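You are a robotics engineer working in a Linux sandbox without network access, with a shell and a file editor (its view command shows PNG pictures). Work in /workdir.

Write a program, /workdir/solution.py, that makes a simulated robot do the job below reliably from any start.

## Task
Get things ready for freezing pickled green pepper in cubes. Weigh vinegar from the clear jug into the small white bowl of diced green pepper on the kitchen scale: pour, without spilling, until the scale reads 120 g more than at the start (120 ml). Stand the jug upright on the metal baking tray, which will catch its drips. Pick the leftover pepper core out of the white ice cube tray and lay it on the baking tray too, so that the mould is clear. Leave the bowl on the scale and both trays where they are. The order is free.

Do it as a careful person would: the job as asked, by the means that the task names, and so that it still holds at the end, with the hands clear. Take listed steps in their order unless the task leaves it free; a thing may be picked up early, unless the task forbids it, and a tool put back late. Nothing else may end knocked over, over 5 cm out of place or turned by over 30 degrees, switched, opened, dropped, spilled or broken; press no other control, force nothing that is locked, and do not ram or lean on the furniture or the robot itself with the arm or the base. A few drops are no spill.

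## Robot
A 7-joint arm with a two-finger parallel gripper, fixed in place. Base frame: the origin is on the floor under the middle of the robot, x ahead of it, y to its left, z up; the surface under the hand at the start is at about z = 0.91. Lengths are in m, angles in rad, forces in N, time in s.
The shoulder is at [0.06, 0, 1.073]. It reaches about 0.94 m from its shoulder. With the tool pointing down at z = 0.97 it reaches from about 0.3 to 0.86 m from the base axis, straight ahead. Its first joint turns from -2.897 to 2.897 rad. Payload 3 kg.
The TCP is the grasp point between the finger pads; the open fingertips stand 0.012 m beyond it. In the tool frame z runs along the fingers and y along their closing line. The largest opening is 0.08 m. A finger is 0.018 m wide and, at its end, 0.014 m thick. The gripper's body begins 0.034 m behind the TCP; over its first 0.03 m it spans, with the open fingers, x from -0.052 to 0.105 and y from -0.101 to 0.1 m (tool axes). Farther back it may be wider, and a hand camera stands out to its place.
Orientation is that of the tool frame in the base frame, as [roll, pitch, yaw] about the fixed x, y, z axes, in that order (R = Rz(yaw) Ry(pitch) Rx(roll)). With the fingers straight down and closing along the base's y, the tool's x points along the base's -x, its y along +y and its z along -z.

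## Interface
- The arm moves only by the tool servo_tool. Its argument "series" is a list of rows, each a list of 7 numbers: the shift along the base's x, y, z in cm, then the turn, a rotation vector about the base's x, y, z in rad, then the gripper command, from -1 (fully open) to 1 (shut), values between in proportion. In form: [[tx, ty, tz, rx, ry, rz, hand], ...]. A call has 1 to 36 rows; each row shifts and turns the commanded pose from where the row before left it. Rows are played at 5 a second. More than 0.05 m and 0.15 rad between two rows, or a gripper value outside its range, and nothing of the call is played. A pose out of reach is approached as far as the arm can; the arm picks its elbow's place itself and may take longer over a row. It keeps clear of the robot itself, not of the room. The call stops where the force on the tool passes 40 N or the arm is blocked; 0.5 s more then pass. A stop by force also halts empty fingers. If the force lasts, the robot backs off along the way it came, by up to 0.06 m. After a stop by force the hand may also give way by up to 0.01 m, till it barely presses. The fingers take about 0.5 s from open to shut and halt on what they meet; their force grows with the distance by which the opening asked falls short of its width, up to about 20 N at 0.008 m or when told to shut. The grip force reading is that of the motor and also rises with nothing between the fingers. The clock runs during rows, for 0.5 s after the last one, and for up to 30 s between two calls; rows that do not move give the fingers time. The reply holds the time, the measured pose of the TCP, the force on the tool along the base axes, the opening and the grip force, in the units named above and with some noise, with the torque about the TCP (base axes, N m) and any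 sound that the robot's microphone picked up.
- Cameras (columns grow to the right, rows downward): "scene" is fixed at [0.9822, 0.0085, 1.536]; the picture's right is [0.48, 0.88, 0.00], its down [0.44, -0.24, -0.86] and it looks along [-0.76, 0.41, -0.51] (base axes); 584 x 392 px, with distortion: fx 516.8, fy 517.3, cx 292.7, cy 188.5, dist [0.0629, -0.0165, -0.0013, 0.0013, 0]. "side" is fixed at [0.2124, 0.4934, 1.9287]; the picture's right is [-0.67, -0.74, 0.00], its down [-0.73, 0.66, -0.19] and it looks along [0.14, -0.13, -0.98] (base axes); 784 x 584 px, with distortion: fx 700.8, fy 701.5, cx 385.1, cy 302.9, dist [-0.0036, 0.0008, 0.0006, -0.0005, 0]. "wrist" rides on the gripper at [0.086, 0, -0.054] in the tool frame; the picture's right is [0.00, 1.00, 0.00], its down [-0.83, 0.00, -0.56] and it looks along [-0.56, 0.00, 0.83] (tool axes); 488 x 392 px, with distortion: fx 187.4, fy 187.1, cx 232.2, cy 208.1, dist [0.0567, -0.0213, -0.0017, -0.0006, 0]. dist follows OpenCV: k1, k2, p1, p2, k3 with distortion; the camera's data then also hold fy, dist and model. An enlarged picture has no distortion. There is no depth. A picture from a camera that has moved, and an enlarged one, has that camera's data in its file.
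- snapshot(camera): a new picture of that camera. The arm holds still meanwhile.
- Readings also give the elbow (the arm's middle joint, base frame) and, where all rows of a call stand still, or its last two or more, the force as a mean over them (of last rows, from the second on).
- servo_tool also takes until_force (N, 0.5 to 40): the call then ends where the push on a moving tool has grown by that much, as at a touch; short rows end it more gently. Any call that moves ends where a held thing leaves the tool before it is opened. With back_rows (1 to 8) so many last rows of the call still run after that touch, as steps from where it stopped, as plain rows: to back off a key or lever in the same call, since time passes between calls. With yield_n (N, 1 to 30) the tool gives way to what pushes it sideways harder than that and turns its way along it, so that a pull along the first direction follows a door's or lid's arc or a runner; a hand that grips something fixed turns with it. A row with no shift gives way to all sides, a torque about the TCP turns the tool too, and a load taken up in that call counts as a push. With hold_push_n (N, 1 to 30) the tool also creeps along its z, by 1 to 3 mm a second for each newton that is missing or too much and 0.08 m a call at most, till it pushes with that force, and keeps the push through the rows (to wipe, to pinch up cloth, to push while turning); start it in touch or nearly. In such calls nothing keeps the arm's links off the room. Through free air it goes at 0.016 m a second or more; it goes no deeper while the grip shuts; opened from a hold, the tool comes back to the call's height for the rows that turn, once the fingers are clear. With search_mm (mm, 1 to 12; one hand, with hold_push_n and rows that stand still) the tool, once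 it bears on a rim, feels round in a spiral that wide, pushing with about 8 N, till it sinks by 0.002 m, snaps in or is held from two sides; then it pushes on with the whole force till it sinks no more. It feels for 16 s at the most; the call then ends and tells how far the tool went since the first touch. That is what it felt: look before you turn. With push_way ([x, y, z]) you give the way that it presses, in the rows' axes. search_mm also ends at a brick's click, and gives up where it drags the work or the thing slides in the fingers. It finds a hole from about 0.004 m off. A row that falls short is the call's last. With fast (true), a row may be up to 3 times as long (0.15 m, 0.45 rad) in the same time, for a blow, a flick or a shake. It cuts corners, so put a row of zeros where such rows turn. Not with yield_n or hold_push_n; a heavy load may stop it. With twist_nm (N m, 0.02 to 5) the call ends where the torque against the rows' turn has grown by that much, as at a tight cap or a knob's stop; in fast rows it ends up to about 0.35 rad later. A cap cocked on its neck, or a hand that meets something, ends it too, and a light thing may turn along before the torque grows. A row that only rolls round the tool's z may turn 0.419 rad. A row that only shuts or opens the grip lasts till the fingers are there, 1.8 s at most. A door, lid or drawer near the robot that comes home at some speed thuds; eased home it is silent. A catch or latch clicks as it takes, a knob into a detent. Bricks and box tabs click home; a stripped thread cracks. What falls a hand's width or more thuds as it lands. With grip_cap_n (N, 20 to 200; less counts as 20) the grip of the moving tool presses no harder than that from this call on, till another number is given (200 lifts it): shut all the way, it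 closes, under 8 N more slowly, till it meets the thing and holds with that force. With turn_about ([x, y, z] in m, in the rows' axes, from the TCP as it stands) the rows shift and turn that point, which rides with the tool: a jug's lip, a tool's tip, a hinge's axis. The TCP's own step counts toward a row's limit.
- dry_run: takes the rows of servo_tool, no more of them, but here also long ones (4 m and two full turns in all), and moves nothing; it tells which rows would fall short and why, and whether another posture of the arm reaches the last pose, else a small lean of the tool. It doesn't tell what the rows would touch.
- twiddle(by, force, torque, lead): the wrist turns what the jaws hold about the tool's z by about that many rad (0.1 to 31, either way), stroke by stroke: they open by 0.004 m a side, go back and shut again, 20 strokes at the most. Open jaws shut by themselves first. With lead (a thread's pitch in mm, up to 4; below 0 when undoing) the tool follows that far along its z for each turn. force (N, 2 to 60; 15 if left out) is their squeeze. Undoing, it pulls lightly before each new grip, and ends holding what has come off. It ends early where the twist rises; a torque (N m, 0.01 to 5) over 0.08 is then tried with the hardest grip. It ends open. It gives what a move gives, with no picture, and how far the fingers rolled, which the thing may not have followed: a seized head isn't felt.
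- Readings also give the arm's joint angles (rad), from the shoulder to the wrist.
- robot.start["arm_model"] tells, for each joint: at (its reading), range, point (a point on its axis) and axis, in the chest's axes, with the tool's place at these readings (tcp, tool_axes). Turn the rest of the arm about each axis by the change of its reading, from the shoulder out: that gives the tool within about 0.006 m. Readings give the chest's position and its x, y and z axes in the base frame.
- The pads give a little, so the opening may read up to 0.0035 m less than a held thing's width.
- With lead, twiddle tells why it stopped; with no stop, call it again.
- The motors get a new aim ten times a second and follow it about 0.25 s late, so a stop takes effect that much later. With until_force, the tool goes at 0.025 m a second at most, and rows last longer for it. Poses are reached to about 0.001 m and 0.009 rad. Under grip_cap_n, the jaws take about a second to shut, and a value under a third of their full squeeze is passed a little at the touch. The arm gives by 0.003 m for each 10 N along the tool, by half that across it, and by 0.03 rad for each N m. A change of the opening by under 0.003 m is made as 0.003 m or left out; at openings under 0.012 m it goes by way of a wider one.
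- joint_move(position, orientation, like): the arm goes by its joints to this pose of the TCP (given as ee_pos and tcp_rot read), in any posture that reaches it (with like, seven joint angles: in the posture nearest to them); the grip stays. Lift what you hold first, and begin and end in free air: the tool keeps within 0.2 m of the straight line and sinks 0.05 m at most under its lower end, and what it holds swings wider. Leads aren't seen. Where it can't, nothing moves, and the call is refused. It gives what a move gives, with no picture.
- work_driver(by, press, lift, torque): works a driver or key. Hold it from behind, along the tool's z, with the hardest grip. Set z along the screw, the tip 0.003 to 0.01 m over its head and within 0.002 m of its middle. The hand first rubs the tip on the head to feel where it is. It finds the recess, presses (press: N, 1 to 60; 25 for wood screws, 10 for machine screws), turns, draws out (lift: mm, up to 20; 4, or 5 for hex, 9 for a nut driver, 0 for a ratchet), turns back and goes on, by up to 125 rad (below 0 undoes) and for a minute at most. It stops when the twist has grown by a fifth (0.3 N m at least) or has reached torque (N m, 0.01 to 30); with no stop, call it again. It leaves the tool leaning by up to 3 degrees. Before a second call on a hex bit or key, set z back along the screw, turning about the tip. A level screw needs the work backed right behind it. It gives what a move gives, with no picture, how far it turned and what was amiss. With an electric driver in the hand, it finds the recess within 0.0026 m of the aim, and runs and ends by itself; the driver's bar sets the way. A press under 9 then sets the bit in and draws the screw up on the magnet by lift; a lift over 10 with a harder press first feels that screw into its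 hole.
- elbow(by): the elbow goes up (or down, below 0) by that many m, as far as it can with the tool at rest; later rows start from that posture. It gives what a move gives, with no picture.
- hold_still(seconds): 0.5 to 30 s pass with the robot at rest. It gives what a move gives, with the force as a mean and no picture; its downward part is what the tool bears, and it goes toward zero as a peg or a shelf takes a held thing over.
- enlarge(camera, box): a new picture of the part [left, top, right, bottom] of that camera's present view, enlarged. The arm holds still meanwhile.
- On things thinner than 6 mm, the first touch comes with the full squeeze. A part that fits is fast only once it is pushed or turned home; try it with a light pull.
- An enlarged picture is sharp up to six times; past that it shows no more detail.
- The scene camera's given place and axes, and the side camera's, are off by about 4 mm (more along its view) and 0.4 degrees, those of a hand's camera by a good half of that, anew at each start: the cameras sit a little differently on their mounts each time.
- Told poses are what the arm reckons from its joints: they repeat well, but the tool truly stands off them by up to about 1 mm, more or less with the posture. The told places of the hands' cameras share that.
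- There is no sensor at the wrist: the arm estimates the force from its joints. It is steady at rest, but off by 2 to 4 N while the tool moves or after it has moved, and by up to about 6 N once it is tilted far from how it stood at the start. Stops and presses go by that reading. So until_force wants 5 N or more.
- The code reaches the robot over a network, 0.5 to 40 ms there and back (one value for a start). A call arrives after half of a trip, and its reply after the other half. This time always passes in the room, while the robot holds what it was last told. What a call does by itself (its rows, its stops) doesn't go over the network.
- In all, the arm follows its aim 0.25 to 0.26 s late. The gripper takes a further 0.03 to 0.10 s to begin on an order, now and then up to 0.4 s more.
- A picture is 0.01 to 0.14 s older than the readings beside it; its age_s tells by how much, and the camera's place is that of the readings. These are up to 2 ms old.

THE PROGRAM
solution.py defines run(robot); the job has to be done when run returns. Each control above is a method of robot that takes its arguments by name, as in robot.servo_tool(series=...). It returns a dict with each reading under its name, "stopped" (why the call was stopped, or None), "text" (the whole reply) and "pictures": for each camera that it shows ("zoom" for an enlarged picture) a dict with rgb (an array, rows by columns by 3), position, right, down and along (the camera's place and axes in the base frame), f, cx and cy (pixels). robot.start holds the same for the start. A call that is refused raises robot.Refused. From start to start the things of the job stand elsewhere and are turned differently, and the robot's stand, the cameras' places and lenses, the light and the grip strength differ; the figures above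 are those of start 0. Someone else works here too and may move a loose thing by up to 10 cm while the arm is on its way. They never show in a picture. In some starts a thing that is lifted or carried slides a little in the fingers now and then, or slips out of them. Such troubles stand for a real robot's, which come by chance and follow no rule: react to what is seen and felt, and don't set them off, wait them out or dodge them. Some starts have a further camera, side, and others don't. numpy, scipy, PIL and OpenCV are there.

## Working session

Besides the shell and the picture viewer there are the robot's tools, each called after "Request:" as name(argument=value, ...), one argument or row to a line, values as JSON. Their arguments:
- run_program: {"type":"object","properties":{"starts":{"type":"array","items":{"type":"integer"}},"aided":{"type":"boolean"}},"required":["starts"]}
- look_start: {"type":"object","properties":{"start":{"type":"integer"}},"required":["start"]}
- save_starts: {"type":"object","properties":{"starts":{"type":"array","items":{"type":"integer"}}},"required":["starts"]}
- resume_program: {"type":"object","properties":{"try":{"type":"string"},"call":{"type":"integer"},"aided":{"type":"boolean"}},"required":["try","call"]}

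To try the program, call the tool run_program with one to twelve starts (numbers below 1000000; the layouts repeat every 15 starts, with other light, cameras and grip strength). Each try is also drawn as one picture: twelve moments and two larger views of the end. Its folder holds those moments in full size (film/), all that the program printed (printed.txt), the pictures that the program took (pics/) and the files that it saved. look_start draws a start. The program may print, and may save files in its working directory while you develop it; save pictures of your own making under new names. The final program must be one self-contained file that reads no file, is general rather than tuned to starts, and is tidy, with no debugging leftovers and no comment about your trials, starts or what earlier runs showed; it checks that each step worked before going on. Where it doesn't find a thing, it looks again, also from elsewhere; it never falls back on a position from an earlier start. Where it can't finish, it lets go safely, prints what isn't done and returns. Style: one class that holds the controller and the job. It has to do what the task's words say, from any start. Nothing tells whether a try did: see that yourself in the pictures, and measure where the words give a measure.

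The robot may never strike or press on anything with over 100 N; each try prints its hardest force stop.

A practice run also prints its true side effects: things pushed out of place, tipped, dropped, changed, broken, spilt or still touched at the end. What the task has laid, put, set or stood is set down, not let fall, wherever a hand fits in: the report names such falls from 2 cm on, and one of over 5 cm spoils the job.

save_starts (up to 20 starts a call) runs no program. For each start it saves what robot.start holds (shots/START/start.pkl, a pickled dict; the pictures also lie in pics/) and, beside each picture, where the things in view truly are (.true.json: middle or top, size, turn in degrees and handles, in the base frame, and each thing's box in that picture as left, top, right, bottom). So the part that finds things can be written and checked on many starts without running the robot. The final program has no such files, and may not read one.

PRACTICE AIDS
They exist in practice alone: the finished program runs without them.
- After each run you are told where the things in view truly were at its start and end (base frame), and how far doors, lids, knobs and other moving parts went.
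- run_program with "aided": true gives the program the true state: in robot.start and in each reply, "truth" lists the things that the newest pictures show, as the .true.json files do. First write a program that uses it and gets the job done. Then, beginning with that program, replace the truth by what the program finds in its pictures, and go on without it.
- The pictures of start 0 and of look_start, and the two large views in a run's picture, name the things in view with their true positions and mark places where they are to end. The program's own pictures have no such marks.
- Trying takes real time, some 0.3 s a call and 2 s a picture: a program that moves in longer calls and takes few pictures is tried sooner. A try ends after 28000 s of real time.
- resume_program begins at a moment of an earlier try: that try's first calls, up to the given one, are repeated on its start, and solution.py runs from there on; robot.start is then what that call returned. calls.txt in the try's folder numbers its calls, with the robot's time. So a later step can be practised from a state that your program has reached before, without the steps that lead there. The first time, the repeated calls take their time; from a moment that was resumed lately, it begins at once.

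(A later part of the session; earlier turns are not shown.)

```bash
cd /workdir && sed -n 720,1000p sol.py
```

```text
        if self.state["width"] < 0.001:
            raise RuntimeError("the fingers missed the jug's rim")
        position = self.pose()[0]
        self.move(position + (0.025 if shift else 0.012) * UP, speed=0.03)
        axis = point(self.places["jug"], position[2] - COUNTER) - position
        self.play(self.steps(point(shift, -COUNTER), UP * np.radians(angle), 0.05, 0.4), turn_about=axis.tolist())
        self.move(point(plan(self.pose()[0]), PINCH - 0.025), speed=0.02, until_force=8)
        self.set_opening(0.036)
        self.places["jug"] += shift
        self.locate("jug")

    def straighten_jug(self):
        """Moves the jug back to its last good place if it has landed where it may lean on the scale or the tray."""
        self.locate("jug")
        place = self.places["jug"]
        on_edge = self.lies_on("tray", place, 0.47, 0.38) and not self.lies_on("tray", place, *JUG_ROOM)
        if abs(self.good_place - place) > 0.02 and (on_edge or self.lies_on("scale", place, 0.39, 0.34)):
            turn = self.plan_turn(self.good_place - place)
            if turn:
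                self.turn_jug(*turn)

    def grip_jug(self):
        self.locate("jug")
        self.find_bottle()
        for turns_left in (2, 1, 0):
            if self.has_room(*self.handle_pose()) and self.reaches(*self.handle_pose(), CARRY_JUG, HANDLE[2]):
                break
            turn = turns_left and self.plan_turn()
            if not turn:
                raise RuntimeError("the jug stands where the hand cannot take it")
            self.turn_jug(*turn)
        place = self.come_to_jug(self.handle_pose, 0.064)
        if vinegar_share(self.snapshot("wrist"), self.places["jug"]) < 0.75:
            raise RuntimeError("the jug has moved")
        self.descend(place, self.floor_at(self.places["jug"]) + HANDLE[2])
        self.set_opening(0, grip_cap_n=20)
        if self.state["width"] < 0.017:
            # The fingers have met under the top of the handle.
            self.set_opening(0.05)
            self.move(self.pose()[0] + 0.005 * UP)
            self.set_opening(0, grip_cap_n=20)
        if not 0.017 < self.state["width"] < 0.026:
            raise RuntimeError("the fingers missed the jug's handle")
        self.held, self.good_place = "jug", self.places["jug"]

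    def jug_points(self, points, holds, axes):
        """Where points of the held jug are from the TCP, for each of the holds."""
        pitch, ahead, above, beside = np.moveaxis(holds, -1, 0).reshape(4, *holds.shape[:-1], *[1] * (points.ndim - 1))
        x, y, z = np.moveaxis(points - HANDLE, -1, 0)
        cos, sin = np.cos(np.radians(pitch)), np.sin(np.radians(pitch))
        return np.stack([cos * x + sin * z + ahead, y + beside, cos * z - sin * x + above], -1) @ axes.T

    def measure_hold(self, pitch, leeway):
        """Fits the jug's rim in the hand camera's picture, expecting about this pitch; tells whether it showed."""
        if not self.holds_something():
            raise RuntimeError("the jug slipped out")
        position, axes = self.pose()
        expected = np.r_[pitch, self.hold[1:]]
        extremes = expected + np.outer((-leeway, leeway), (1, 0, 0, 0))
        picture = self.enlarge("wrist", position + self.jug_points(JUG_RIM * [1.25, 1.25, 1], extremes, axes))
        rough, fine = (edge_gauge(picture, position - 0.06 * axes[:, 2], tolerance) for tolerance in (0.0012, 0.0005))

        def rim_at(holds):
            return position + self.jug_points(JUG_RIM, holds, axes)

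        slides, sideways = np.arange(-0.012, 0.007, 0.003), np.arange(-0.004, 0.005, 0.002)
        holds = expected + combinations(np.arange(-leeway, leeway + 1, 1.5), slides, slides, sideways)
        ratings = rough(rim_at(holds)).mean(-1)
        seeds = [part[ratings[part].argmax()] for part in np.array_split(np.arange(len(holds)), 5)]
        holds = np.array([climb(fine, rim_at, holds[seed], (0.8, 0.0015, 0.0015, 0.0015)) for seed in seeds])
        fits = [overall_fit(ratings) for ratings in fine(rim_at(holds))]
        if max(fits) > 0.22:
            self.hold = holds[np.argmax(fits)]
        return max(fits) > 0.22

    def check_hold(self):
        """Follows the jug in the fingers, and calls for a new grip if it has slid far with much left to pour."""
        if self.measure_hold(self.hold[0], 9) and self.hold[1:3] @ (0.6, 0.8) < -0.017 and self.goal - self.grams > 40:
            raise RuntimeError("the jug is sliding out of the fingers")

    def jug_offset(self, local, axes, pitch=None):
        """From the TCP to a point of the jug, at its present pitch in the hand or another one."""
        return self.jug_points(local, np.array([self.hold[0] if pitch is None else pitch, *self.hold[1:3], 0]), axes)

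    def pouring_heading(self):
        """Across the arm and along the display, so that the jug does not hide it."""
        return unit(self.places["bowl"] - 0.11j * self.headings["scale"] - self.shoulder) * spin(80)

    def staging_place(self):
        return self.places["bowl"] + self.pouring_heading() * (-0.25 + 0.11j)

    def lift_jug(self):
        """Lifts the jug, which pivots in the light grip, and lets it settle at a pitch that suits pouring."""
        position, axes = self.pose()
        lip = self.places["jug"] + self.headings["jug"] * LIP[0]
        nearest = min(abs(self.places.get(name, lip + 1) - lip) for name in ("bowl", "bottle"))
        ahead = np.clip(nearest - 0.08, 0, 0.05 if self.floor_at(self.places["jug"]) else 0.025)
        self.hold = np.array([23, -0.005, -0.004, 0])
        self.move(position + axes @ [ahead, 0, 0.035], speed=0.025)
        self.move(position + axes @ [ahead, 0, 0.075], speed=0.02)
        self.move(point(plan(self.pose()[0]), CARRY_JUG), speed=0.06)
        stage, heading = point(self.staging_place(), CARRY_JUG), self.pouring_heading()
        self.move(stage, speed=0.08)
        self.swing(stage, heading)
        lean = 44
        self.hold[0] += lean
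        for _ in range(4):
            self.move(stage, frame(heading, -lean), turn_speed=0.2)
            if self.measure_hold(self.hold[0], 18) and self.hold[0] > 66:
                self.set_opening(0, grip_cap_n=200)
                return
            more = np.clip(71 - self.hold[0], 3, 12)
            lean, self.hold[0] = lean + more, self.hold[0] + more
        raise RuntimeError("the jug does not hang as it should")

    def pouring_pose(self, pitch):
        """The pose, at a pitch of the hand, with the lip over the bowl and the jug's belly clear of its rim."""
        heading, tilt = self.pouring_heading(), np.radians(pitch + self.hold[0])
        axes = frame(heading, pitch, -10)
        lip = point(self.places["bowl"] - 0.015 * heading, BOWL_RIM + 0.02 + 0.045 / np.tan(min(tilt, 1.4)))
        return lip - self.jug_offset(LIP, axes), axes

    def come_to_bowl(self):
        self.find_again("bowl")
        self.pitch = 45 - self.hold[0]
        position, axes = self.pouring_pose(self.pitch)
        self.move(point(plan(self.pose()[0]), position[2] - COUNTER), axes, 0.08, 0.2)
        self.move(position, speed=0.08)
        self.check_hold()
        self.update("bowl")
        self.pitch = self.brink - 5 - self.hold[0]
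        self.aim = self.pouring_pose(self.pitch)
        self.move(*self.aim, 0.08, 0.2)

    def tilt_by(self, degrees):
        """Tilts the jug about its lip, from the last aim so that the noise of the readings stays out of the flow."""
        self.pitch += degrees
        (start, start_axes), self.aim = self.aim, self.pouring_pose(self.pitch)
        self.play(self.steps(self.aim[0] - start, Rotation.from_matrix(self.aim[1] @ start_axes.T).as_rotvec(), 0.1, 0.4))

    def pour_portion(self):
        """Pours most of what is missing, or the last of it, steering the flow by the display."""
        first, clock, flow = self.grams, self.state["clock"], 0.0
        reserve = 24 if self.goal - first > 35 else 0.5
        for count in range(1, 80):
            missing = self.goal - self.grams
            if missing <= reserve + 0.6 * flow or self.pitch + self.hold[0] > 100:
                break
            wanted = np.clip(missing / 5, 1.2, 8)
            flowing = self.grams > first + 1
            self.tilt_by(max(0.045 * wanted + 0.1 * (wanted - flow), -1) if flowing else np.clip(missing / 50, 0.3, 2))
            grams = self.read_scale()
            if grams is None:
                break
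            flow += 0.45 * ((grams - self.grams) / (self.state["clock"] - clock) - flow)
            self.grams, clock = grams, self.state["clock"]
            if flowing:
                self.brink = self.pitch + self.hold[0]
            if count % 8 == 0 and missing > 40:
                self.check_hold()

    def pour(self):
        """Pours in portions, since the scale reads true only once the vinegar has come to rest."""
        self.come_to_bowl()
        for _ in range(8):
            self.pour_portion()
            self.tilt_by(-5)
            self.settle()
            if self.grams >= self.goal - 1:
                return
            if self.pitch + self.hold[0] > 94:
                break
            self.check_hold()
            self.tilt_by(4)
        raise RuntimeError("too little vinegar came out")

    def stand_jug(self):
        """Carries the jug to the tray, sets the front of its base down and draws it upright over that edge."""
        if self.aim:
            self.move(*self.pouring_pose(45 - self.hold[0]), 0.1, 0.4)
            self.aim = None
        heading, lean = unit(plan(self.pose()[1][:, 1])) / 1j, max(self.hold[0] - 40, 0)
        axes = frame(heading, -lean)
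        level = max(self.pose()[0][2] - COUNTER, CARRY_JUG)
        self.move(point(plan(self.pose()[0]), level), speed=0.06)
        self.move(point(self.staging_place(), level), speed=0.08)
        self.move(None, axes, turn_speed=0.25)
        self.find_again("tray")
        self.find_core(self.close_up("wrist", self.places["tray"], TRAY_FLOOR, 0.17), self.places["tray"], 0.17)
        spot = self.jug_spot()
        shares = np.linspace(1, 0, 19)
        toes = point(spot + (TOE[0] + 0.015 * shares) * heading, TRAY_FLOOR - 0.001 + 0.005 * shares)
        self.move(toes[0] + 0.046 * UP - self.jug_offset(TOE, axes), speed=0.08)
        self.set_opening(0, grip_cap_n=20)
        self.measure_hold(self.hold[0], 12)
        pitches = lean + shares * (self.hold[0] - lean)
        path = [toe - self.jug_offset(TOE, axes, pitch) for toe, pitch in zip(toes, pitches)]
        self.move(path[0], speed=0.04)
        self.play([self.row(shift) for shift in np.diff(path, axis=0)])
        self.places["jug"] = self.good_place = spot
        self.set_opening(0.06)
        self.held = None
        self.move(self.pose()[0] + 0.07 * axes[:, 2], speed=0.08)
        self.rise()

    def jug_is_on_tray(self):
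        self.locate("jug")
        self.update("tray")
        return self.lies_on("tray", self.places["jug"], *JUG_ROOM)

    def weigh_vinegar(self):
        if self.good_place:
            self.straighten_jug()
        self.hover(self.places["scale"] - 0.1 * self.headings["scale"])
        self.find_again("scale")
        self.settle()
        self.goal = self.goal or self.grams + AMOUNT
        thirsty = self.grams < self.goal - 2
        if thirsty or not self.jug_is_on_tray():
            self.grip_jug()
            self.lift_jug()
            if thirsty:
                self.pour()
            self.stand_jug()
            if not self.jug_is_on_tray():
                raise RuntimeError("the jug stands off the tray")

    # The job

    def let_go(self):
        """Sets down whatever the hand still holds, and draws the hand back."""
        if self.held == "jug" and self.holds_something():
            try:
                self.stand_jug()
            except RuntimeError:
                self.move(point(self.staging_place(), CARRY_JUG), speed=0.05, until_force=10)
                self.release_here(HANDLE[2])
        elif self.held == "core" and self.holds_something():
            self.release_here(0.016)
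        self.held = self.aim = None
        self.set_opening(max(self.opening, 0.045))
        self.rise()

    def attempt(self, step, tries):
        """Runs a step till it works; returns its last trouble if it never does."""
        for _ in range(tries):
            try:
                step()
                return None
            except (RuntimeError, self.robot.Refused) as error:
                trouble = error
            try:
                self.let_go()
            except (RuntimeError, self.robot.Refused):
                pass
        return trouble

    def run(self):
        trouble = self.attempt(self.survey, 3)
        if trouble:
            print(f"Nothing is done: {trouble}.")
            return
        trouble = self.attempt(self.clear_mould, 6)
        if trouble:
            print(f"Not done: the core is not laid on the baking tray ({trouble}).")
        trouble = self.attempt(self.weigh_vinegar, 10)
        if trouble:
            print(f"Not done: weighing the vinegar and standing the jug on the baking tray ({trouble}).")
        if self.goal:
            print(f"The scale reads {self.grams - self.goal + AMOUNT} g more than at the start.")


def run(robot):
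    Job(robot).run()
```

```bash
cd /workdir && cat aid.py exp_inject.py show.sh; for s in 29 30 31 32 33 34; do echo "=== $s"; cut -c1-220 runs/041_start$s/out.txt | head -70; done
```

```text
import pickle, traceback, time
cx=lambda t: complex(*t['centre'][:2]); hd=lambda t: np.exp(1j*np.radians(t['yaw']))
WATCH=False
class Spy:
    def __init__(s,r):
        s.r=r; s.start=dict(r.start); s.resumed(); s.T={}; s.n=0; s.fresh=set(); s.touched=set(); s.Refused=r.Refused; s.clock=0; s.take(r.start); s.lastpics=[]; s.qs=[]
    def resumed(s):
        if 'wrist' not in s.start.get('pictures',{}) or 'arm_model' not in s.start:
            s.start['pictures']={c:s.r.snapshot(camera=c)['pictures'][c] for c in ('wrist','scene','side')}
            s.start.setdefault('arm_model',{'range':[[-2.897,2.897]]*6+[[-3.64774, 2.07694]]}); s.start.setdefault('chest position',[0,0,1.073])
    def take(s,rep):
        s.clock=rep.get('clock',s.clock)
        if 'truth' in rep: s.fresh={t['name'] for t in rep['truth']}
        for t in rep.get('truth',[]):
            old=s.T.get(t['name']); k='centre' if 'centre' in t else 'top'
            if old and k in old and t['name'] not in('green pepper chunk',*s.touched) and np.linalg.norm(np.subtract(old[k],t[k]))>0.004: print('  MOVED',t['name'],s.n,old[k],t[k])
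            s.T[t['name']]=t
    def __getattr__(s,k):
        f=getattr(s.r,k)
        if not callable(f): return f
        def g(**a):
            try: rep=f(**a)
            except s.r.Refused as e: print('  REFUSED',k,e); raise
            s.n+=1
            if k!='dry_run':
                s.take(rep)
                if k in('enlarge','snapshot'): s.lastpics=list(rep['pictures'].values())
                known=('clock','ee_pos','tcp_rot','force','moment','width','gripper_force','joint angles','elbow','chest position','chest axes','mean force',"joints allow a turn about the tool's z of")
                x=[l for l in rep['text'].split('\n') if l.split(':')[0] not in known and not l.startswith(('hardest press','stops so far'))]
                if k in('servo_tool','elbow'):
                    q=np.array(rep['joint angles']); s.qs.append(q)
                    if k=='elbow' or abs(np.sin(q[1:3]).prod())>0.3: print('  ELBOW',k,s.n,q.tolist(),rep['ee_pos'])
                    if k!='elbow' and any('lean' in l or 'thud' in l or 'out of reach' in l for l in x): print('  ALARM',s.n,x)
                if k in('servo_tool','hold_still') and (x or rep['stopped']): print('  !!',s.n,rep['clock'],str(rep['stopped'])[:80],[l[:150] for l in x if not l.startswith('stopped')],rep['ee_pos'],rep['force'],rep['joint angles'])
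            elif not rep['text'].startswith('every'): print('  dry',rep['text'][:100])
            return rep
        return g
class Watched(Job):
    log=[]
    def keep(s,kind,pics,**k):
        s.log.append(dict(kind=kind,pics=pics,T=dict(s.robot.T),pose=s.pose(),clock=s.state['clock'],n=s.robot.n,hold=s.hold.copy(),places=dict(s.places),headings=dict(s.headings),**k))
    def say(s,*a): print(f'[{s.robot.n} {s.robot.clock:.0f}s]',*a)
    def true(s,name):
        T=s.robot.T; n={'scale':'small white bowl','bowl':'small white bowl','mould':'ice cube tray','tray':'baking tray','jug':'measuring jug'}[name]
        if name=='tray' and 'tray' in T: return complex(*T['tray']['top'][:2]),hd(T['tray'])
        if n not in T: return None
        t=T[n]
        if name=='scale': f=hd(t)*-1j; return cx(t)-0.02*f,f
        if name=='jug': return cx(t)-0.0135*hd(t),-hd(t)
        return cx(t),hd(t)
    def matches(s,name,pictures,near,reach,heading=None):
        M=Job.matches(s,name,pictures,near,reach,heading); r=s.true(name); k=360/SHAPES[name][1]
        s.keep('find',pictures,name=name,near=near,reach=reach,true=r,heading=heading)
        s.say(' match',name,reach,[(round(float(m[0]),2),*((int(1000*abs(m[1]-r[0])),round(np.angle((m[2]/r[1])**k,deg=True)/k)) if r else (int(1000*abs(m[1]-near)),))) for m in M[:3]])
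        return M
    def descend(s,place,height):
        if s.robot.lastpics and 'jug' in s.places and height>0.1: s.say(' share',round(vinegar_share(s.robot.lastpics[0],s.places['jug']),2),'true local',np.round(1000*(place-s.true('jug')[0])/s.true('jug')[1],1)); s.keep('share',s.robot.lastpics)
        s.robot.touched.add('measuring jug' if height>0.1 else 'red pepper core'); Job.descend(s,place,height)
    def find_bottle(s):
        Job.find_bottle(s); s.say(' bottle',np.round((s.places.get('bottle',9)-s.places['bowl'])/s.headings['scale'],3))
    def find_core(s,picture,near,reach):
        r=Job.find_core(s,picture,near,reach); t=s.robot.T.get('red pepper core'); s.keep('core',[picture],near=near,reach=reach)
        s.say(' core',r and t and (np.round(1000*(r[0]-cx(t))/hd(t)),round(np.angle((r[1]/hd(t))**2,deg=True)/2)),t and (t['centre'],t['yaw'],t['tilt']), r is not None); return r
    def true_hold(s):
        t=s.robot.T.get('measuring jug')
        if not t: return np.zeros(4)
        p,G=s.pose(); c=G.T@(t['centre']-p); h=G.T@(t['handles'][0]-p)
        d=c-h; pitch=np.degrees(np.arctan2(-d[2],d[0])-np.arctan2(0.0075,0.0805))
        cands=np.arange(-30,110,0.1); e=[abs(np.degrees(np.arccos((G@frame(pitch=a))[2,2].clip(-1,1)))-t['tilt'])+0.3*abs(a-pitch) for a in cands]; pitch=cands[np.argmin(e)]
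        sh=c-frame(pitch=pitch)@(np.array([-0.0145,0,0.0725])-HANDLE)
        return np.array([pitch,sh[0],sh[2],sh[1]])
    def measure_hold(s,pitch,leeway):
        before=s.hold.copy(); fresh=None; r=Job.measure_hold(s,pitch,leeway); t=s.true_hold(); f=lambda h:np.round(h*[1,1e3,1e3,1e3],1).tolist()
        s.keep('hold',s.robot.lastpics,true=t,before=before,pitch=pitch,leeway=leeway,fresh=fresh)
        s.say(' hold',r,'exp',round(pitch,1),'got',f(s.hold),'true',f(t),'slide',round(-1e3*s.hold[1:3]@(.6,.8),1),round(-1e3*t[1:3]@(.6,.8),1),'w',s.state['width']); return r
    def read_digits(s,picture):
        r=Job.read_digits(s,picture)
        if r is None: s.say(' unread'); s.keep('unread',[picture])
        else: print(f'{s.pitch+s.hold[0]:.1f}:{r}',end=' ')
        return r
    lasth=None
    def play(s,rows,**o):
        try: Job.play(s,rows,**o)
        finally:
            if s.held=='jug' and s.robot.T and WATCH:
                keep=s.robot.lastpics; s.robot.enlarge(camera='wrist',box=[100,50,400,350]); s.robot.lastpics=keep; t=s.true_hold()*[1,1e3,1e3,1e3]; j=s.robot.T.get('measuring jug')
                if j and (s.lasth is None or np.abs(t-s.lasth).max()>2): s.say('  HOLD',t.round(1).tolist(),'z',s.state['ee_pos'][2],'tilt',j['tilt'],'cz',j['centre'][2],'w',s.state['width'],'g',s.state['gripper_force'],traceback.extract_stack()[-3].name)
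                s.lasth=t
    def attempt(s,step,tries):
        def watched():
            try: step()
            except Exception as e: s.say('TROUBLE',repr(e),traceback.extract_tb(e.__traceback__)[-1].name,[f.name for f in traceback.extract_tb(e.__traceback__)][1:]); raise
        return Job.attempt(s,watched,tries)
def wrap(name):
    def f(s,*a,**k):
        print(); l=s.state; s.say(name,'p',l['ee_pos'],'w',l['width'],'g',l['gripper_force'],'F',l['force']); return getattr(Job,name)(s,*a,**k)
    setattr(Watched,name,f)
for n in 'survey pick_core lay_core release_here core_is_on_tray grip_jug turn_jug straighten_jug lift_jug come_to_bowl pour_portion settle stand_jug jug_is_on_tray let_go'.split(): wrap(n)
def run(robot):
    import io,contextlib
    buf=io.StringIO(); t0=time.process_time()
    with contextlib.redirect_stdout(buf):
        j=Watched(Spy(robot))
        try: j.run()
        except Exception: print(traceback.format_exc())
        print('cpu',time.process_time()-t0,'clock',j.robot.clock,'calls',j.robot.n,'qmin',np.min(j.robot.qs or [[0]],0).round(2).tolist(),'qmax',np.max(j.robot.qs or [[0]],0).round(2).tolist())
    open('out.txt','w').write(buf.getvalue())
    print('\n'.join(l[:200] for l in buf.getvalue().split('\n') if any(k in l for k in('TROUBLE','Error','Not done','Nothing','reads','MOVED','ELBOW','ALARM'))))
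    pickle.dump(j.log,open('log.pkl','wb'))

import random
def once(s,key):
    d=s.__dict__.setdefault('done',set())
    if key in d or key not in s.plan_: return False
    d.add(key); print(); s.say('INJECT ALARM',key); return True
def off(lo=0.05,hi=0.1): return random.uniform(lo,hi)*spin(random.uniform(0,360))
class Inj(Watched):
    def __init__(s,r):
        Watched.__init__(s,r); random.seed(int(1e4*abs(r.start['ee_pos'][1]))); s.plan_=PLANS[random.randrange(len(PLANS))]
    def come_to_jug(s,pose_of,opening):
        if once(s,'jug1'): s.places['jug']+=off()
        p=Job.come_to_jug(s,pose_of,opening)
        if once(s,'jug2'):
            d=off(0.03,0.06); s.places['jug']+=d; p+=d; s.move(point(p,0.172))
        return p
    def locate_core(s):
        p,a=Job.locate_core(s)
        if once(s,'core1'): p+=off(); s.places['core']=p
        return p,a
    def descend(s,place,height):
        if height<0.1 and once(s,'core2'):
            place+=off(0.03,0.08); s.places['core']=place; s.move(point(place,height+0.04))
            Job.descend(s,place,height); s.set_opening(0.014); s.move(point(place,CARRY_CORE)); raise RuntimeError('injected')
        Watched.descend(s,place,height)
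    def lay_core(s):
        if once(s,'drop'):
            spot=s.core_spot(plan(s.pose()[1][:,0])); here=plan(s.pose()[0])
            s.move(point(here+random.uniform(0.0,0.6)*(spot-here),CARRY_CORE),speed=0.12); o=s.opening; s.set_opening(0.05); s.opening=o
        if once(s,'tray1'): s.places['tray']+=off(0.07,0.1)
        Job.lay_core(s)
    def weigh_vinegar(s):
        if once(s,'scale1'): d=off(); s.places['scale']+=d; s.places['bowl']+=d
        Job.weigh_vinegar(s)
    def lift_jug(s):
        if once(s,'scale2'): d=off(0.05,0.09); s.places['scale']+=d; s.places['bowl']+=d
        Watched.lift_jug(s)
    def stand_jug(s):
        if once(s,'tray2'): s.places['tray']+=off(0.07,0.1)
        Watched.stand_jug(s)
Watched_=Watched
def run(robot):
    import io,contextlib
    buf=io.StringIO()
    with contextlib.redirect_stdout(buf):
        j=Inj(Spy(robot))
        try: j.run()
        except Exception: print(traceback.format_exc())
    open('out.txt','w').write(buf.getvalue())
    print('\n'.join(l[:200] for l in buf.getvalue().split('\n') if any(k in l for k in('TROUBLE','Error','Not done','Nothing','reads','MOVED','ELBOW','ALARM'))))
    pickle.dump(j.log,open('log.pkl','wb'))
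PLANS=[('jug1','core1','drop','scale1','tray2'),('jug2','core2','drop','tray1','scale2')]
#!/bin/bash
sed "s/np.complex128//g; s/; the commanded pose is now the measured one//" runs/$1/out.txt | grep -v '^$' | cut -c1-${2:-210}
=== 29

[0 0s] survey p [0.3386, 0.4223, 1.2587] w 0.0799 g 0.1 F [0.0, 0.0, 0.0]
[0 0s]  match tray 0.85 [(0.8, 4, 0), (0.8, 4, 0), (0.34, 61, -2)]
[0 0s]  match tray 0.85 [(0.75, 0, 0), (0.75, 0, 0), (0.29, 639, 89)]
[0 0s]  match tray 0.85 [(0.87, 2, 0), (0.87, 1, 0), (0.34, 67, 0)]
[0 0s]  match mould 0.85 [(0.52, 529), (0.52, 529), (0.27, 563)]
[0 0s]  match mould 0.85 [(0.14, 416), (0.14, 418), (0.13, 525)]
[0 0s]  match mould 0.85 [(0.88, 531), (0.88, 531), (0.54, 500)]
[0 0s]  match scale 0.85 [(0.66, 6, -1), (0.66, 6, -1), (0.48, 25, -87)]
[0 0s]  match scale 0.85 [(0.28, 382, -89), (0.28, 382, -89), (0.24, 401, 86)]
[0 0s]  match scale 0.85 [(0.69, 0, 0), (0.69, 0, 0), (0.23, 373, -90)]
[3 12s]  match scale 0.12 [(0.71, 4, 0), (0.71, 4, 0), (0.34, 41, -180)]
[4 12s]  match mould 0.12 [(0.77, 5, 0), (0.77, 5, 0), (0.44, 32, 0)]
[5 12s]  match tray 0.12 [(0.83, 4, 0), (0.83, 4, 0), (0.83, 4, 0)]
[7 12s]  match jug 0.45 [(0.48, 3, -1), (0.48, 3, -1), (0.31, 247, -105)]
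[8 12s]  match tray 0.12 [(0.85, 4, 0), (0.85, 4, 0), (0.25, 68, -1)]

[8 12s] pick_core p [0.2201, 0.5082, 1.3001] w 0.0799 g 0.0 F [0.8, -1.6, -1.6]
[10 16s]  core (np.complex128(1+4j), -6) ([0.012, 0.469, 0.958], -95.0, 21) True
[13 19s]  core (np.complex128(2j), 20) ([0.012, 0.469, 0.958], -95.0, 21) True

[14 20s] INJECT ALARM core2
  !! 16 23.2 stopped in row 2: the force on the tool changed by as much as was asked; the com [] [-0.0269, 0.5004, 0.9713] [-0.3, 0.4, 1.7] [1.316, 0.017, 0.428, 2.33, -0.012, 0.796, 0.374]
[16 23s] TROUBLE RuntimeError("something is in the fingers' way") descend ['clear_mould', 'f', 'pick_core', 'descend', 'descend']

[16 23s] let_go p [-0.0269, 0.5004, 0.9713] w 0.0641 g 0.2 F [-0.3, 0.4, 1.7]
[20 27s]  match tray 0.12 [(0.73, 1, 0), (0.73, 6, 0), (0.34, 69, 0)]

[20 27s] pick_core p [-0.0262, 0.499, 1.1904] w 0.0641 g 0.1 F [1.2, -0.8, -1.7]
[22 28s]  core (np.complex128(4j), -8) ([0.013, 0.467, 0.957], -93.0, 35) True
[25 30s]  core (np.complex128(1+4j), -10) ([0.013, 0.467, 0.957], -93.0, 35) True
[29 34s]  core (np.complex128(1+3j), 57) ([0.013, 0.467, 0.957], -93.0, 35) True
  !! 35 40.6 stopped in row 2: the held thing left the tool; the commanded pose is now the me [] [0.0155, 0.4663, 0.9599] [0.0, -0.5, -0.7] [1.203, -0.08, 0.463, 2.473, 0.061, 0.737, 0.276]
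[36 42s] TROUBLE RuntimeError('the core did not come up') pick_core ['clear_mould', 'f', 'pick_core']

[36 42s] let_go p [0.0157, 0.4665, 0.9785] w 0.0382 g 22.5 F [1.0, -0.6, -1.1]
[40 45s]  match tray 0.12 [(0.8, 5, -1), (0.8, 6, -1), (0.35, 39, -1)]

[40 45s] pick_core p [0.0157, 0.4667, 1.1895] w 0.045 g 0.1 F [1.0, -0.8, -1.0]
[43 47s]  core (np.complex128(1+5j), -8) ([0.011, 0.465, 0.958], -85.0, 29) True
[46 50s]  core (np.complex128(1+3j), 44) ([0.011, 0.465, 0.958], -85.0, 29) True
  !! 52 56.9 stopped in row 2: the held thing left the tool; the commanded pose is now the me [] [0.014, 0.4648, 0.9604] [1.8, -0.3, -0.4] [1.197, -0.084, 0.473, 2.471, 0.058, 0.749, 0.113]
[53 58s] TROUBLE RuntimeError('the core did not come up') pick_core ['clear_mould', 'f', 'pick_core']

[53 58s] let_go p [0.0136, 0.4646, 0.978] w 0.0382 g 22.2 F [1.7, -1.1, -1.3]
[57 61s]  match tray 0.12 [(0.78, 6, -1), (0.78, 6, -1), (0.35, 42, -1)]

[57 61s] pick_core p [0.0137, 0.4647, 1.1903] w 0.045 g 0.1 F [1.7, -0.8, -0.8]
[59 63s]  core (np.complex128(3j), -9) ([0.01, 0.467, 0.958], -93.0, 42) True
[63 67s]  core (np.complex128(-0+2j), 61) ([0.01, 0.467, 0.958], -93.0, 42) True

[71 76s] INJECT ALARM drop

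[73 79s] INJECT ALARM tray1
[75 80s] TROUBLE RuntimeError('the core slipped out') lay_core ['clear_mould', 'lay_core', 'lay_core']

[75 80s] let_go p [0.1371, 0.497, 0.9559] w 0.0367 g 0.1 F [0.4, -1.5, -0.5]
[79 84s]  match tray 0.12 [(0.8, 4, 0), (0.79, 4, 0), (0.32, 32, 0)]

[79 84s] pick_core p [0.1373, 0.4976, 1.1897] w 0.0446 g 0.1 F [0.7, 0.1, -1.2]
[81 85s]  core (np.complex128(1+3j), 1) ([0.128, 0.437, 0.927], -104.0, 1) True
[83 86s]  core (np.complex128(1+5j), 0) ([0.128, 0.437, 0.927], -104.0, 1) True
[86 89s]  core (np.complex128(1+3j), -2) ([0.128, 0.437, 0.927], -104.0, 1) True
  !! 88 91.4 stopped in row 2: the force on the tool changed by as much as was asked; the com [] [0.1314, 0.4354, 0.9537] [1.1, -1.1, -0.7] [0.997, -0.147, 0.417, 2.56, 0.086, 0.717, 0.017]
[88 91s] TROUBLE RuntimeError("something is in the fingers' way") descend ['clear_mould', 'f', 'pick_core', 'descend', 'descend', 'descend']

[88 91s] let_go p [0.1314, 0.4354, 0.9537] w 0.0637 g 0.0 F [1.1, -1.1, -0.7]
< truncated lines 234-366 >
... match tray 0.12 [(0.8, 4, 0), (0.79, 5, 0), (0.2, 63, -13)]

[69 71s] pick_core p [0.227, 0.3272, 1.1902] w 0.0636 g 0.0 F [-0.5, 0.6, -0.6]
[71 72s]  core (np.complex128(-2+3j), 3) ([0.224, 0.328, 0.927], -132.0, 107) True
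[74 75s]  core (np.complex128(-1+2j), 88) ([0.224, 0.328, 0.927], -132.0, 107) True
  MOVED ice cube tray 76 [0.168, 0.407, 0.926] [0.17, 0.406, 0.949]
  !! 76 77.6 stopped in row 2: the force on the tool changed by as much as was asked; the com [] [0.2269, 0.3274, 0.9369] [0.3, 0.2, 1.2] [1.065, -0.316, 0.038, 2.806, 0.023, 0.648, 0.19]
[76 78s] TROUBLE RuntimeError("something is in the fingers' way") descend ['clear_mould', 'f', 'pick_core', 'descend', 'descend', 'descend']

[76 78s] let_go p [0.2269, 0.3274, 0.9369] w 0.0636 g 0.2 F [0.3, 0.2, 1.2]
  MOVED ice cube tray 78 [0.17, 0.406, 0.949] [0.166, 0.41, 0.926]
[80 81s]  match tray 0.12 [(0.8, 4, 0), (0.8, 4, 0), (0.23, 54, 0)]

=== 32

[0 0s] survey p [0.2129, 0.3644, 1.2514] w 0.0799 g 0.1 F [0.0, 0.0, 0.0]
[0 0s]  match scale 0.85 [(0.52, 4, -1), (0.52, 4, -1), (0.37, 34, -100)]
[0 0s]  match scale 0.85 [(0.55, 9, 0), (0.55, 9, 0), (0.36, 1305, 91)]
[0 0s]  match scale 0.85 [(0.84, 9, 0), (0.84, 9, 0), (0.5, 34, 180)]
[0 0s]  match tray 0.85 [(0.88, 2, 0), (0.88, 2, 0), (0.35, 427, -76)]
[0 0s]  match tray 0.85 [(0.79, 7, 1), (0.79, 7, 1), (0.32, 749, 11)]
[0 0s]  match tray 0.85 [(0.88, 8, 1), (0.88, 8, 1), (0.32, 355, -14)]
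[0 0s]  match mould 0.85 [(0.54, 5, 0), (0.54, 5, 0), (0.26, 30, 1)]
[0 0s]  match mould 0.85 [(0.8, 2, 0), (0.8, 2, 0), (0.43, 37, 0)]
[0 0s]  match mould 0.85 [(0.75, 8, 0), (0.75, 8, 0), (0.5, 33, 0)]
[3 10s]  match scale 0.12 [(0.58, 4, 0), (0.58, 4, 0), (0.58, 4, 0)]
[4 10s]  match mould 0.12 [(0.74, 0, 0), (0.74, 0, 0), (0.38, 35, 0)]
[5 10s]  match tray 0.12 [(0.82, 4, 1), (0.82, 4, 1), (0.82, 4, 1)]
[7 10s]  match jug 0.45 [(0.4, 6, 0), (0.4, 6, 0), (0.3, 283, -178)]
[8 10s]  match tray 0.12 [(0.81, 4, 1), (0.81, 4, 1), (0.81, 4, 1)]

[8 10s] pick_core p [0.3699, 0.3529, 1.2996] w 0.0799 g 0.1 F [-0.7, -0.4, 0.3]
[10 15s]  core (np.complex128(3+0j), -6) ([0.176, 0.513, 0.958], -140.0, 21) True
[13 18s]  core (np.complex128(5-1j), 26) ([0.176, 0.513, 0.958], -140.0, 21) True

[14 18s] INJECT ALARM core2
  !! 16 20.4 stopped in row 1: the force on the tool changed by as much as was asked; the com [] [0.2004, 0.4846, 0.9881] [0.8, 1.2, 0.7] [1.15, -0.021, 0.138, 2.327, 0.005, 0.836, 0.7]
[16 20s] TROUBLE RuntimeError("something is in the fingers' way") descend ['clear_mould', 'f', 'pick_core', 'descend', 'descend']

[16 20s] let_go p [0.2004, 0.4846, 0.9881] w 0.0641 g 0.1 F [0.8, 1.2, 0.7]
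[20 24s]  match tray 0.12 [(0.74, 9, 1), (0.74, 9, 1), (0.65, 5, 1)]

[20 24s] pick_core p [0.201, 0.4848, 1.1898] w 0.0641 g 0.2 F [0.0, -0.8, -0.9]
[23 26s]  core (np.complex128(4+0j), -9) ([0.176, 0.512, 0.958], -141.0, 28) True
[27 30s]  core (np.complex128(5-1j), 50) ([0.176, 0.512, 0.958], -141.0, 28) True

[35 39s] INJECT ALARM drop

[37 42s] INJECT ALARM tray1
[39 45s] TROUBLE RuntimeError('the core slipped out') lay_core ['clear_mould', 'lay_core', 'lay_core']

[39 45s] let_go p [0.2939, 0.2492, 0.9568] w 0.0369 g 0.0 F [-0.1, -1.3, 2.7]
[43 48s]  match tray 0.12 [(0.81, 3, 1), (0.81, 3, 1), (0.81, 3, 1)]

[43 48s] pick_core p [0.2945, 0.2488, 1.1902] w 0.0448 g 0.1 F [-0.6, -1.0, 0.0]
[46 52s]  core (np.complex128(3-3j), 0) ([0.219, 0.4, 0.927], -134.0, 1) True
[49 55s]  core (np.complex128(3-2j), 0) ([0.219, 0.4, 0.927], -134.0, 1) True
[52 58s]  core (np.complex128(5-1j), 3) ([0.219, 0.4, 0.927], -134.0, 1) True
  !! 54 60.3 stopped in row 2: the force on the tool changed by as much as was asked; the com [] [0.2151, 0.3979, 0.9542] [0.6, -0.7, 3.3] [1.059, -0.178, 0.141, 2.609, 0.054, 0.705, 0.346]
[54 60s] TROUBLE RuntimeError("something is in the fingers' way") descend ['clear_mould', 'f', 'pick_core', 'descend', 'descend', 'descend']

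[54 60s] let_go p [0.2151, 0.3979, 0.9542] w 0.0639 g 0.5 F [0.6, -0.7, 3.3]
[58 64s]  match tray 0.12 [(0.83, 6, 1), (0.83, 6, 1), (0.39, 38, 1)]

[58 64s] pick_core p [0.2137, 0.3974, 1.1899] w 0.0639 g 0.0 F [-0.1, -1.4, 0.5]
[60 66s]  core (np.complex128(3-2j), 0) ([0.219, 0.4, 0.927], -134.0, 1) True
[63 69s]  core (np.complex128(5-1j), 3) ([0.219, 0.4, 0.927], -134.0, 1) True
  !! 65 71.6 stopped in row 2: the force on the tool changed by as much as was asked; the com [] [0.2151, 0.3971, 0.9547] [-0.4, -1.2, 2.7] [1.011, -0.182, 0.192, 2.609, 0.054, 0.712, 0.349]
[65 72s] TROUBLE RuntimeError("something is in the fingers' way") descend ['clear_mould', 'f', 'pick_core', 'descend', 'descend', 'descend']

[65 72s] let_go p [0.2151, 0.3971, 0.9547] w 0.0641 g 0.1 F [-0.4, -1.2, 2.7]
[69 75s]  match tray 0.12 [(0.83, 6, 1), (0.83, 6, 1), (0.39, 38, 1)]

[69 75s] pick_core p [0.2149, 0.396, 1.1908] w 0.0639 g 0.2 F [-0.3, 0.2, 0.1]
[71 76s]  core (np.complex128(3-1j), 0) ([0.219, 0.4, 0.927], -134.0, 1) True
[74 79s]  core (np.complex128(5-1j), 3) ([0.219, 0.4, 0.927], -134.0, 1) True
  !! 76 81.1 stopped in row 2: the force on the tool changed by as much as was asked; the com [] [0.2146, 0.3973, 0.9546] [0.7, -0.5, 2.2] [0.976, -0.183, 0.229, 2.609, 0.066, 0.71, 0.339]
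[76 81s] TROUBLE RuntimeError("something is in the fingers' way") descend ['clear_mould', 'f', 'pick_core', 'descend', 'descend', 'descend']

[76 81s] let_go p [0.2146, 0.3973, 0.9546] w 0.0639 g 0.1 F [0.7, -0.5, 2.2]
[80 84s]  match tray 0.12 [(0.81, 6, 1), (0.81, 6, 1), (0.52, 2, 1)]

[80 84s] pick_core p [0.2141, 0.3977, 1.1899] w 0.0639 g 0.0 F [-0.3, -0.8, 0.3]
[82 86s]  core (np.complex128(3-2j), 1) ([0.219, 0.4, 0.927], -134.0, 1) True
=== 33

[0 0s] survey p [0.3755, 0.2877, 1.3101] w 0.08 g 0.2 F [0.0, 0.0, 0.0]
[0 0s]  match tray 0.85 [(0.83, 10, 0), (0.83, 10, 0), (0.45, 281, -10)]
[0 0s]  match tray 0.85 [(0.84, 2, 0), (0.84, 3, 0), (0.33, 546, 86)]
[0 0s]  match tray 0.85 [(0.77, 1, 0), (0.77, 1, 0), (0.38, 345, -7)]
[0 0s]  match mould 0.85 [(0.6, 502), (0.6, 502), (0.28, 547)]
[0 0s]  match mould 0.85 [(0.15, 300), (0.15, 651), (0.15, 651)]
[0 0s]  match mould 0.85 [(0.85, 492), (0.85, 492), (0.55, 473)]
[0 0s]  match scale 0.85 [(0.54, 8, 0), (0.37, 37, -89), (0.36, 44, 176)]
[0 0s]  match scale 0.85 [(0.55, 8, 0), (0.55, 8, 0), (0.36, 32, -180)]
[0 0s]  match scale 0.85 [(0.83, 1, 0), (0.83, 1, 0), (0.51, 37, 179)]
[3 10s]  match scale 0.12 [(0.36, 4, 0), (0.35, 4, 0), (0.28, 33, -177)]
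[4 10s]  match mould 0.12 [(0.55, 4, 0), (0.55, 4, 0), (0.37, 33, 0)]
[5 10s]  match tray 0.12 [(0.69, 4, 0), (0.67, 0, 0), (0.14, 61, -90)]
[8 15s]  match scale 0.12 [(0.55, 0, 0), (0.55, 0, 0), (0.38, 38, 179)]
[10 15s]  match jug 0.45 [(0.37, 6, 2), (0.36, 6, 2), (0.36, 6, 2)]
[11 15s]  match tray 0.12 [(0.11, 100, 77), (0.11, 128, -1), (0.07, 114, -21)]
[12 15s]  match tray 0.12 [(0.69, 8, -1), (0.69, 8, -1), (0.28, 40, 0)]

[12 15s] pick_core p [0.3843, 0.5974, 1.2481] w 0.08 g 0.1 F [-1.1, -0.2, 0.6]
[14 18s]  core (np.complex128(1+4j), -7) ([0.147, 0.491, 0.958], -140.0, 21) True
[18 22s]  core (np.complex128(5+1j), 15) ([0.147, 0.491, 0.958], -140.0, 21) True

[19 23s] INJECT ALARM core2
[23 28s] TROUBLE RuntimeError('injected') descend ['clear_mould', 'f', 'pick_core', 'descend']

[23 28s] let_go p [0.2017, 0.4554, 0.9778] w 0.0143 g 0.1 F [-2.9, -1.2, 0.6]
[27 31s]  match tray 0.12 [(0.58, 4, 0), (0.57, 4, 0), (0.15, 68, 82)]

[27 31s] pick_core p [0.2026, 0.4561, 1.19] w 0.0454 g 0.1 F [1.2, -2.1, 0.7]
[30 34s]  core (np.complex128(1+3j), -6) ([0.147, 0.491, 0.958], -140.0, 21) True
[32 35s]  core (np.complex128(2+4j), -7) ([0.147, 0.491, 0.958], -140.0, 21) True
[36 39s]  core (np.complex128(5+1j), 16) ([0.147, 0.491, 0.958], -140.0, 21) True

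[44 47s] INJECT ALARM drop

[46 49s] INJECT ALARM tray1
  MOVED ice cube tray 47 [0.166, 0.484, 0.926] [0.196, 0.412, 0.926]
[48 53s] TROUBLE RuntimeError('the core slipped out') lay_core ['clear_mould', 'lay_core', 'lay_core']

[48 53s] let_go p [0.347, 0.3011, 0.9565] w 0.0371 g 0.0 F [-0.1, -0.5, 2.8]
[52 56s]  match tray 0.12 [(0.57, 2, 0), (0.57, 2, 0), (0.22, 56, 0)]

[52 56s] pick_core p [0.3471, 0.3013, 1.1899] w 0.0451 g 0.1 F [-0.4, -0.8, 1.7]
[55 59s]  core (np.complex128(2+3j), -5) ([0.217, 0.396, 0.943], -28.0, 96) True
[57 60s]  core (np.complex128(1+4j), -8) ([0.217, 0.396, 0.943], -28.0, 96) True
[60 65s]  core (np.complex128(12-4j), -13) ([0.217, 0.396, 0.943], -28.0, 96) True
  !! 62 66.9 stopped in row 2: the force on the tool changed by as much as was asked; the com [] [0.2257, 0.3865, 0.9544] [-0.5, -1.1, 1.8] [0.649, -0.223, 0.532, 2.623, 0.166, 0.719, 1.679]
[62 67s] TROUBLE RuntimeError("something is in the fingers' way") descend ['clear_mould', 'f', 'pick_core', 'descend', 'descend', 'descend']

[62 67s] let_go p [0.2257, 0.3865, 0.9544] w 0.064 g 0.2 F [-0.5, -1.1, 1.8]
[66 70s]  match tray 0.12 [(0.57, 6, 0), (0.56, 2, 0), (0.31, 65, -89)]

[66 70s] pick_core p [0.2258, 0.3862, 1.1894] w 0.064 g 0.1 F [-1.1, -0.9, 0.1]
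[68 74s]  core (np.complex128(-0+3j), -4) ([0.218, 0.397, 0.943], -28.0, 96) True
[71 78s]  core (np.complex128(11-4j), -13) ([0.218, 0.397, 0.943], -28.0, 96) True
  !! 73 79.8 stopped in row 1: the force on the tool changed by as much as was asked; the com [] [0.2263, 0.3882, 0.954] [-1.3, -0.5, 3.3] [0.639, -0.215, 0.539, 2.613, 0.168, 0.728, 1.609]
[73 80s] TROUBLE RuntimeError("something is in the fingers' way") descend ['clear_mould', 'f', 'pick_core', 'descend', 'descend', 'descend']

[73 80s] let_go p [0.2263, 0.3882, 0.954] w 0.064 g 0.1 F [-1.3, -0.5, 3.3]
[77 83s]  match tray 0.12 [(0.56, 6, -1), (0.3, 64, -89), (0.3, 64, -89)]

[77 83s] pick_core p [0.2265, 0.3879, 1.1901] w 0.064 g 0.0 F [-0.6, 0.5, 1.6]
[79 86s]  core (np.complex128(-0+3j), -7) ([0.218, 0.397, 0.943], -29.0, 96) True
[82 90s]  core (np.complex128(12-5j), -11) ([0.218, 0.397, 0.943], -29.0, 96) True
  !! 84 92.8 stopped in row 2: the force on the tool changed by as much as was asked; the com [] [0.2264, 0.3873, 0.9542] [0.6, 0.6, 1.7] [0.6, -0.225, 0.579, 2.62, 0.185, 0.721, 1.658]
[84 93s] TROUBLE RuntimeError("something is in the fingers' way") descend ['clear_mould', 'f', 'pick_core', 'descend', 'descend', 'descend']

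[84 93s] let_go p [0.2264, 0.3873, 0.9542] w 0.064 g 0.2 F [0.6, 0.6, 1.7]
[88 96s]  match tray 0.12 [(0.57, 6, -1), (0.55, 2, 0), (0.3, 65, -89)]
=== 34

[0 0s] survey p [0.4631, 0.1454, 1.294] w 0.08 g 0.1 F [0.0, 0.0, 0.0]
[0 0s]  match scale 0.85 [(0.71, 5, 0), (0.71, 5, 0), (0.39, 24, -93)]
[0 0s]  match scale 0.85 [(0.55, 8, 0), (0.55, 8, 0), (0.44, 616, 127)]
[0 0s]  match scale 0.85 [(0.8, 0, 0), (0.8, 0, 0), (0.42, 37, -179)]
[0 0s]  match mould 0.85 [(0.84, 417), (0.84, 417), (0.48, 398)]
[0 0s]  match mould 0.85 [(0.18, 661), (0.16, 331), (0.14, 325)]
[0 0s]  match mould 0.85 [(0.81, 423), (0.81, 423), (0.44, 405)]
[0 0s]  match tray 0.85 [(0.82, 3, 0), (0.82, 3, 0), (0.32, 625, -86)]
[0 0s]  match tray 0.85 [(0.74, 7, 0), (0.74, 7, 0), (0.34, 849, 8)]
[0 0s]  match tray 0.85 [(0.32, 61, -88), (0.25, 386, -90), (0.22, 376, 89)]
[3 11s]  match scale 0.12 [(0.71, 4, 0), (0.71, 4, 0), (0.71, 4, 0)]
[4 11s]  match mould 0.12 [(0.78, 6, 0), (0.78, 6, 0), (0.43, 36, 0)]
[5 11s]  match tray 0.12 [(0.86, 6, 0), (0.86, 6, 0), (0.55, 16, 1)]
[7 11s]  match jug 0.45 [(0.25, 3, -11), (0.23, 382, -96), (0.22, 194, -14)]
[8 11s]  match tray 0.12 [(0.86, 6, 0), (0.86, 6, 0), (0.56, 16, 0)]

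[8 11s] pick_core p [0.3451, 0.2806, 1.3008] w 0.08 g 0.1 F [-0.3, 0.0, -1.5]
[11 16s]  core (np.complex128(4+7j), -6) ([0.154, 0.421, 0.958], -140.0, 21) True
[14 20s]  core (np.complex128(5+5j), 16) ([0.154, 0.421, 0.958], -140.0, 21) True

[15 21s] INJECT ALARM core2
[19 26s] TROUBLE RuntimeError('injected') descend ['clear_mould', 'f', 'pick_core', 'descend']

[19 26s] let_go p [0.1985, 0.3711, 0.9779] w 0.0137 g 0.0 F [-1.7, 0.4, -2.4]
[23 30s]  match tray 0.12 [(0.77, 7, 0), (0.75, 3, 0), (0.2, 55, 0)]

[23 30s] pick_core p [0.1981, 0.3708, 1.1899] w 0.0446 g 0.0 F [-0.5, -0.6, -0.6]
[25 31s]  core (np.complex128(4+6j), -9) ([0.154, 0.42, 0.958], -141.0, 28) True
[27 32s]  core (np.complex128(4+6j), -9) ([0.154, 0.42, 0.958], -141.0, 28) True
[31 36s]  core (np.complex128(5+4j), 45) ([0.154, 0.42, 0.958], -141.0, 28) True

[39 45s] INJECT ALARM drop

[41 48s] INJECT ALARM tray1
[43 52s] TROUBLE RuntimeError('the core slipped out') lay_core ['clear_mould', 'lay_core', 'lay_core']

[43 52s] let_go p [0.3651, 0.0794, 0.9561] w 0.037 g 0.0 F [-1.0, -0.4, -1.1]
[47 55s]  match tray 0.12 [(0.86, 7, 0), (0.86, 7, 0), (0.31, 31, 9)]

[47 55s] pick_core p [0.3656, 0.0791, 1.1905] w 0.045 g 0.1 F [-1.2, 0.7, -0.9]
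[51 60s]  core (np.complex128(7+4j), -1) ([0.236, 0.297, 0.927], -107.0, 113) True
[53 61s]  core (np.complex128(7+5j), -3) ([0.236, 0.297, 0.927], -107.0, 113) True
[57 65s]  core (np.complex128(3+4j), -82) ([0.236, 0.297, 0.927], -107.0, 113) True
  !! 59 67.6 stopped in row 1: the force on the tool changed by as much as was asked; the com [] [0.2401, 0.2936, 0.9401] [0.8, 1.0, 0.1] [0.621, -0.436, 0.454, 2.862, 0.29, 0.696, -0.407]
[59 68s] TROUBLE RuntimeError("something is in the fingers' way") descend ['clear_mould', 'f', 'pick_core', 'descend', 'descend', 'descend']

[59 68s] let_go p [0.2401, 0.2936, 0.9401] w 0.064 g 0.0 F [0.8, 1.0, 0.1]
[63 71s]  match tray 0.12 [(0.69, 4, 1), (0.69, 4, 1), (0.29, 59, -90)]

[63 71s] pick_core p [0.2406, 0.2935, 1.1901] w 0.064 g 0.1 F [-0.5, 1.0, -0.7]
[66 74s]  core (np.complex128(7+5j), -3) ([0.236, 0.297, 0.927], -107.0, 113) True
[70 78s]  core (np.complex128(3+4j), -81) ([0.236, 0.297, 0.927], -107.0, 113) True
  !! 72 80.7 stopped in row 1: the force on the tool changed by as much as was asked; the com [] [0.239, 0.2933, 0.9403] [-1.5, 0.5, -1.4] [0.639, -0.436, 0.438, 2.864, 0.279, 0.696, -0.389]
[72 81s] TROUBLE RuntimeError("something is in the fingers' way") descend ['clear_mould', 'f', 'pick_core', 'descend', 'descend', 'descend']

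[72 81s] let_go p [0.239, 0.2933, 0.9403] w 0.064 g 0.0 F [-1.5, 0.5, -1.4]
[76 84s]  match tray 0.12 [(0.7, 4, 0), (0.7, 4, 1), (0.34, 20, 1)]

[76 84s] pick_core p [0.2398, 0.2927, 1.1893] w 0.064 g 0.1 F [-1.5, -0.4, -1.0]
[79 87s]  core (np.complex128(7+5j), -3) ([0.236, 0.297, 0.927], -107.0, 113) True
[83 91s]  core (np.complex128(3+4j), -82) ([0.236, 0.297, 0.927], -107.0, 113) True
  !! 85 93.7 stopped in row 2: the force on the tool changed by as much as was asked; the com [] [0.2393, 0.2934, 0.9402] [-0.1, 0.4, -0.5] [0.653, -0.435, 0.422, 2.866, 0.265, 0.691, -0.391]
[85 94s] TROUBLE RuntimeError("something is in the fingers' way") descend ['clear_mould', 'f', 'pick_core', 'descend', 'descend', 'descend']

[85 94s] let_go p [0.2393, 0.2934, 0.9402] w 0.064 g 0.0 F [-0.1, 0.4, -0.5]
[89 97s]  match tray 0.12 [(0.68, 3, 1), (0.57, 1, 0), (0.28, 60, -90)]

[89 97s] pick_core p [0.2397, 0.2931, 1.1899] w 0.064 g 0.1 F [-1.0, 1.0, -1.6]
[92 100s]  core (np.complex128(7+5j), -2) ([0.236, 0.297, 0.927], -107.0, 113) True
```

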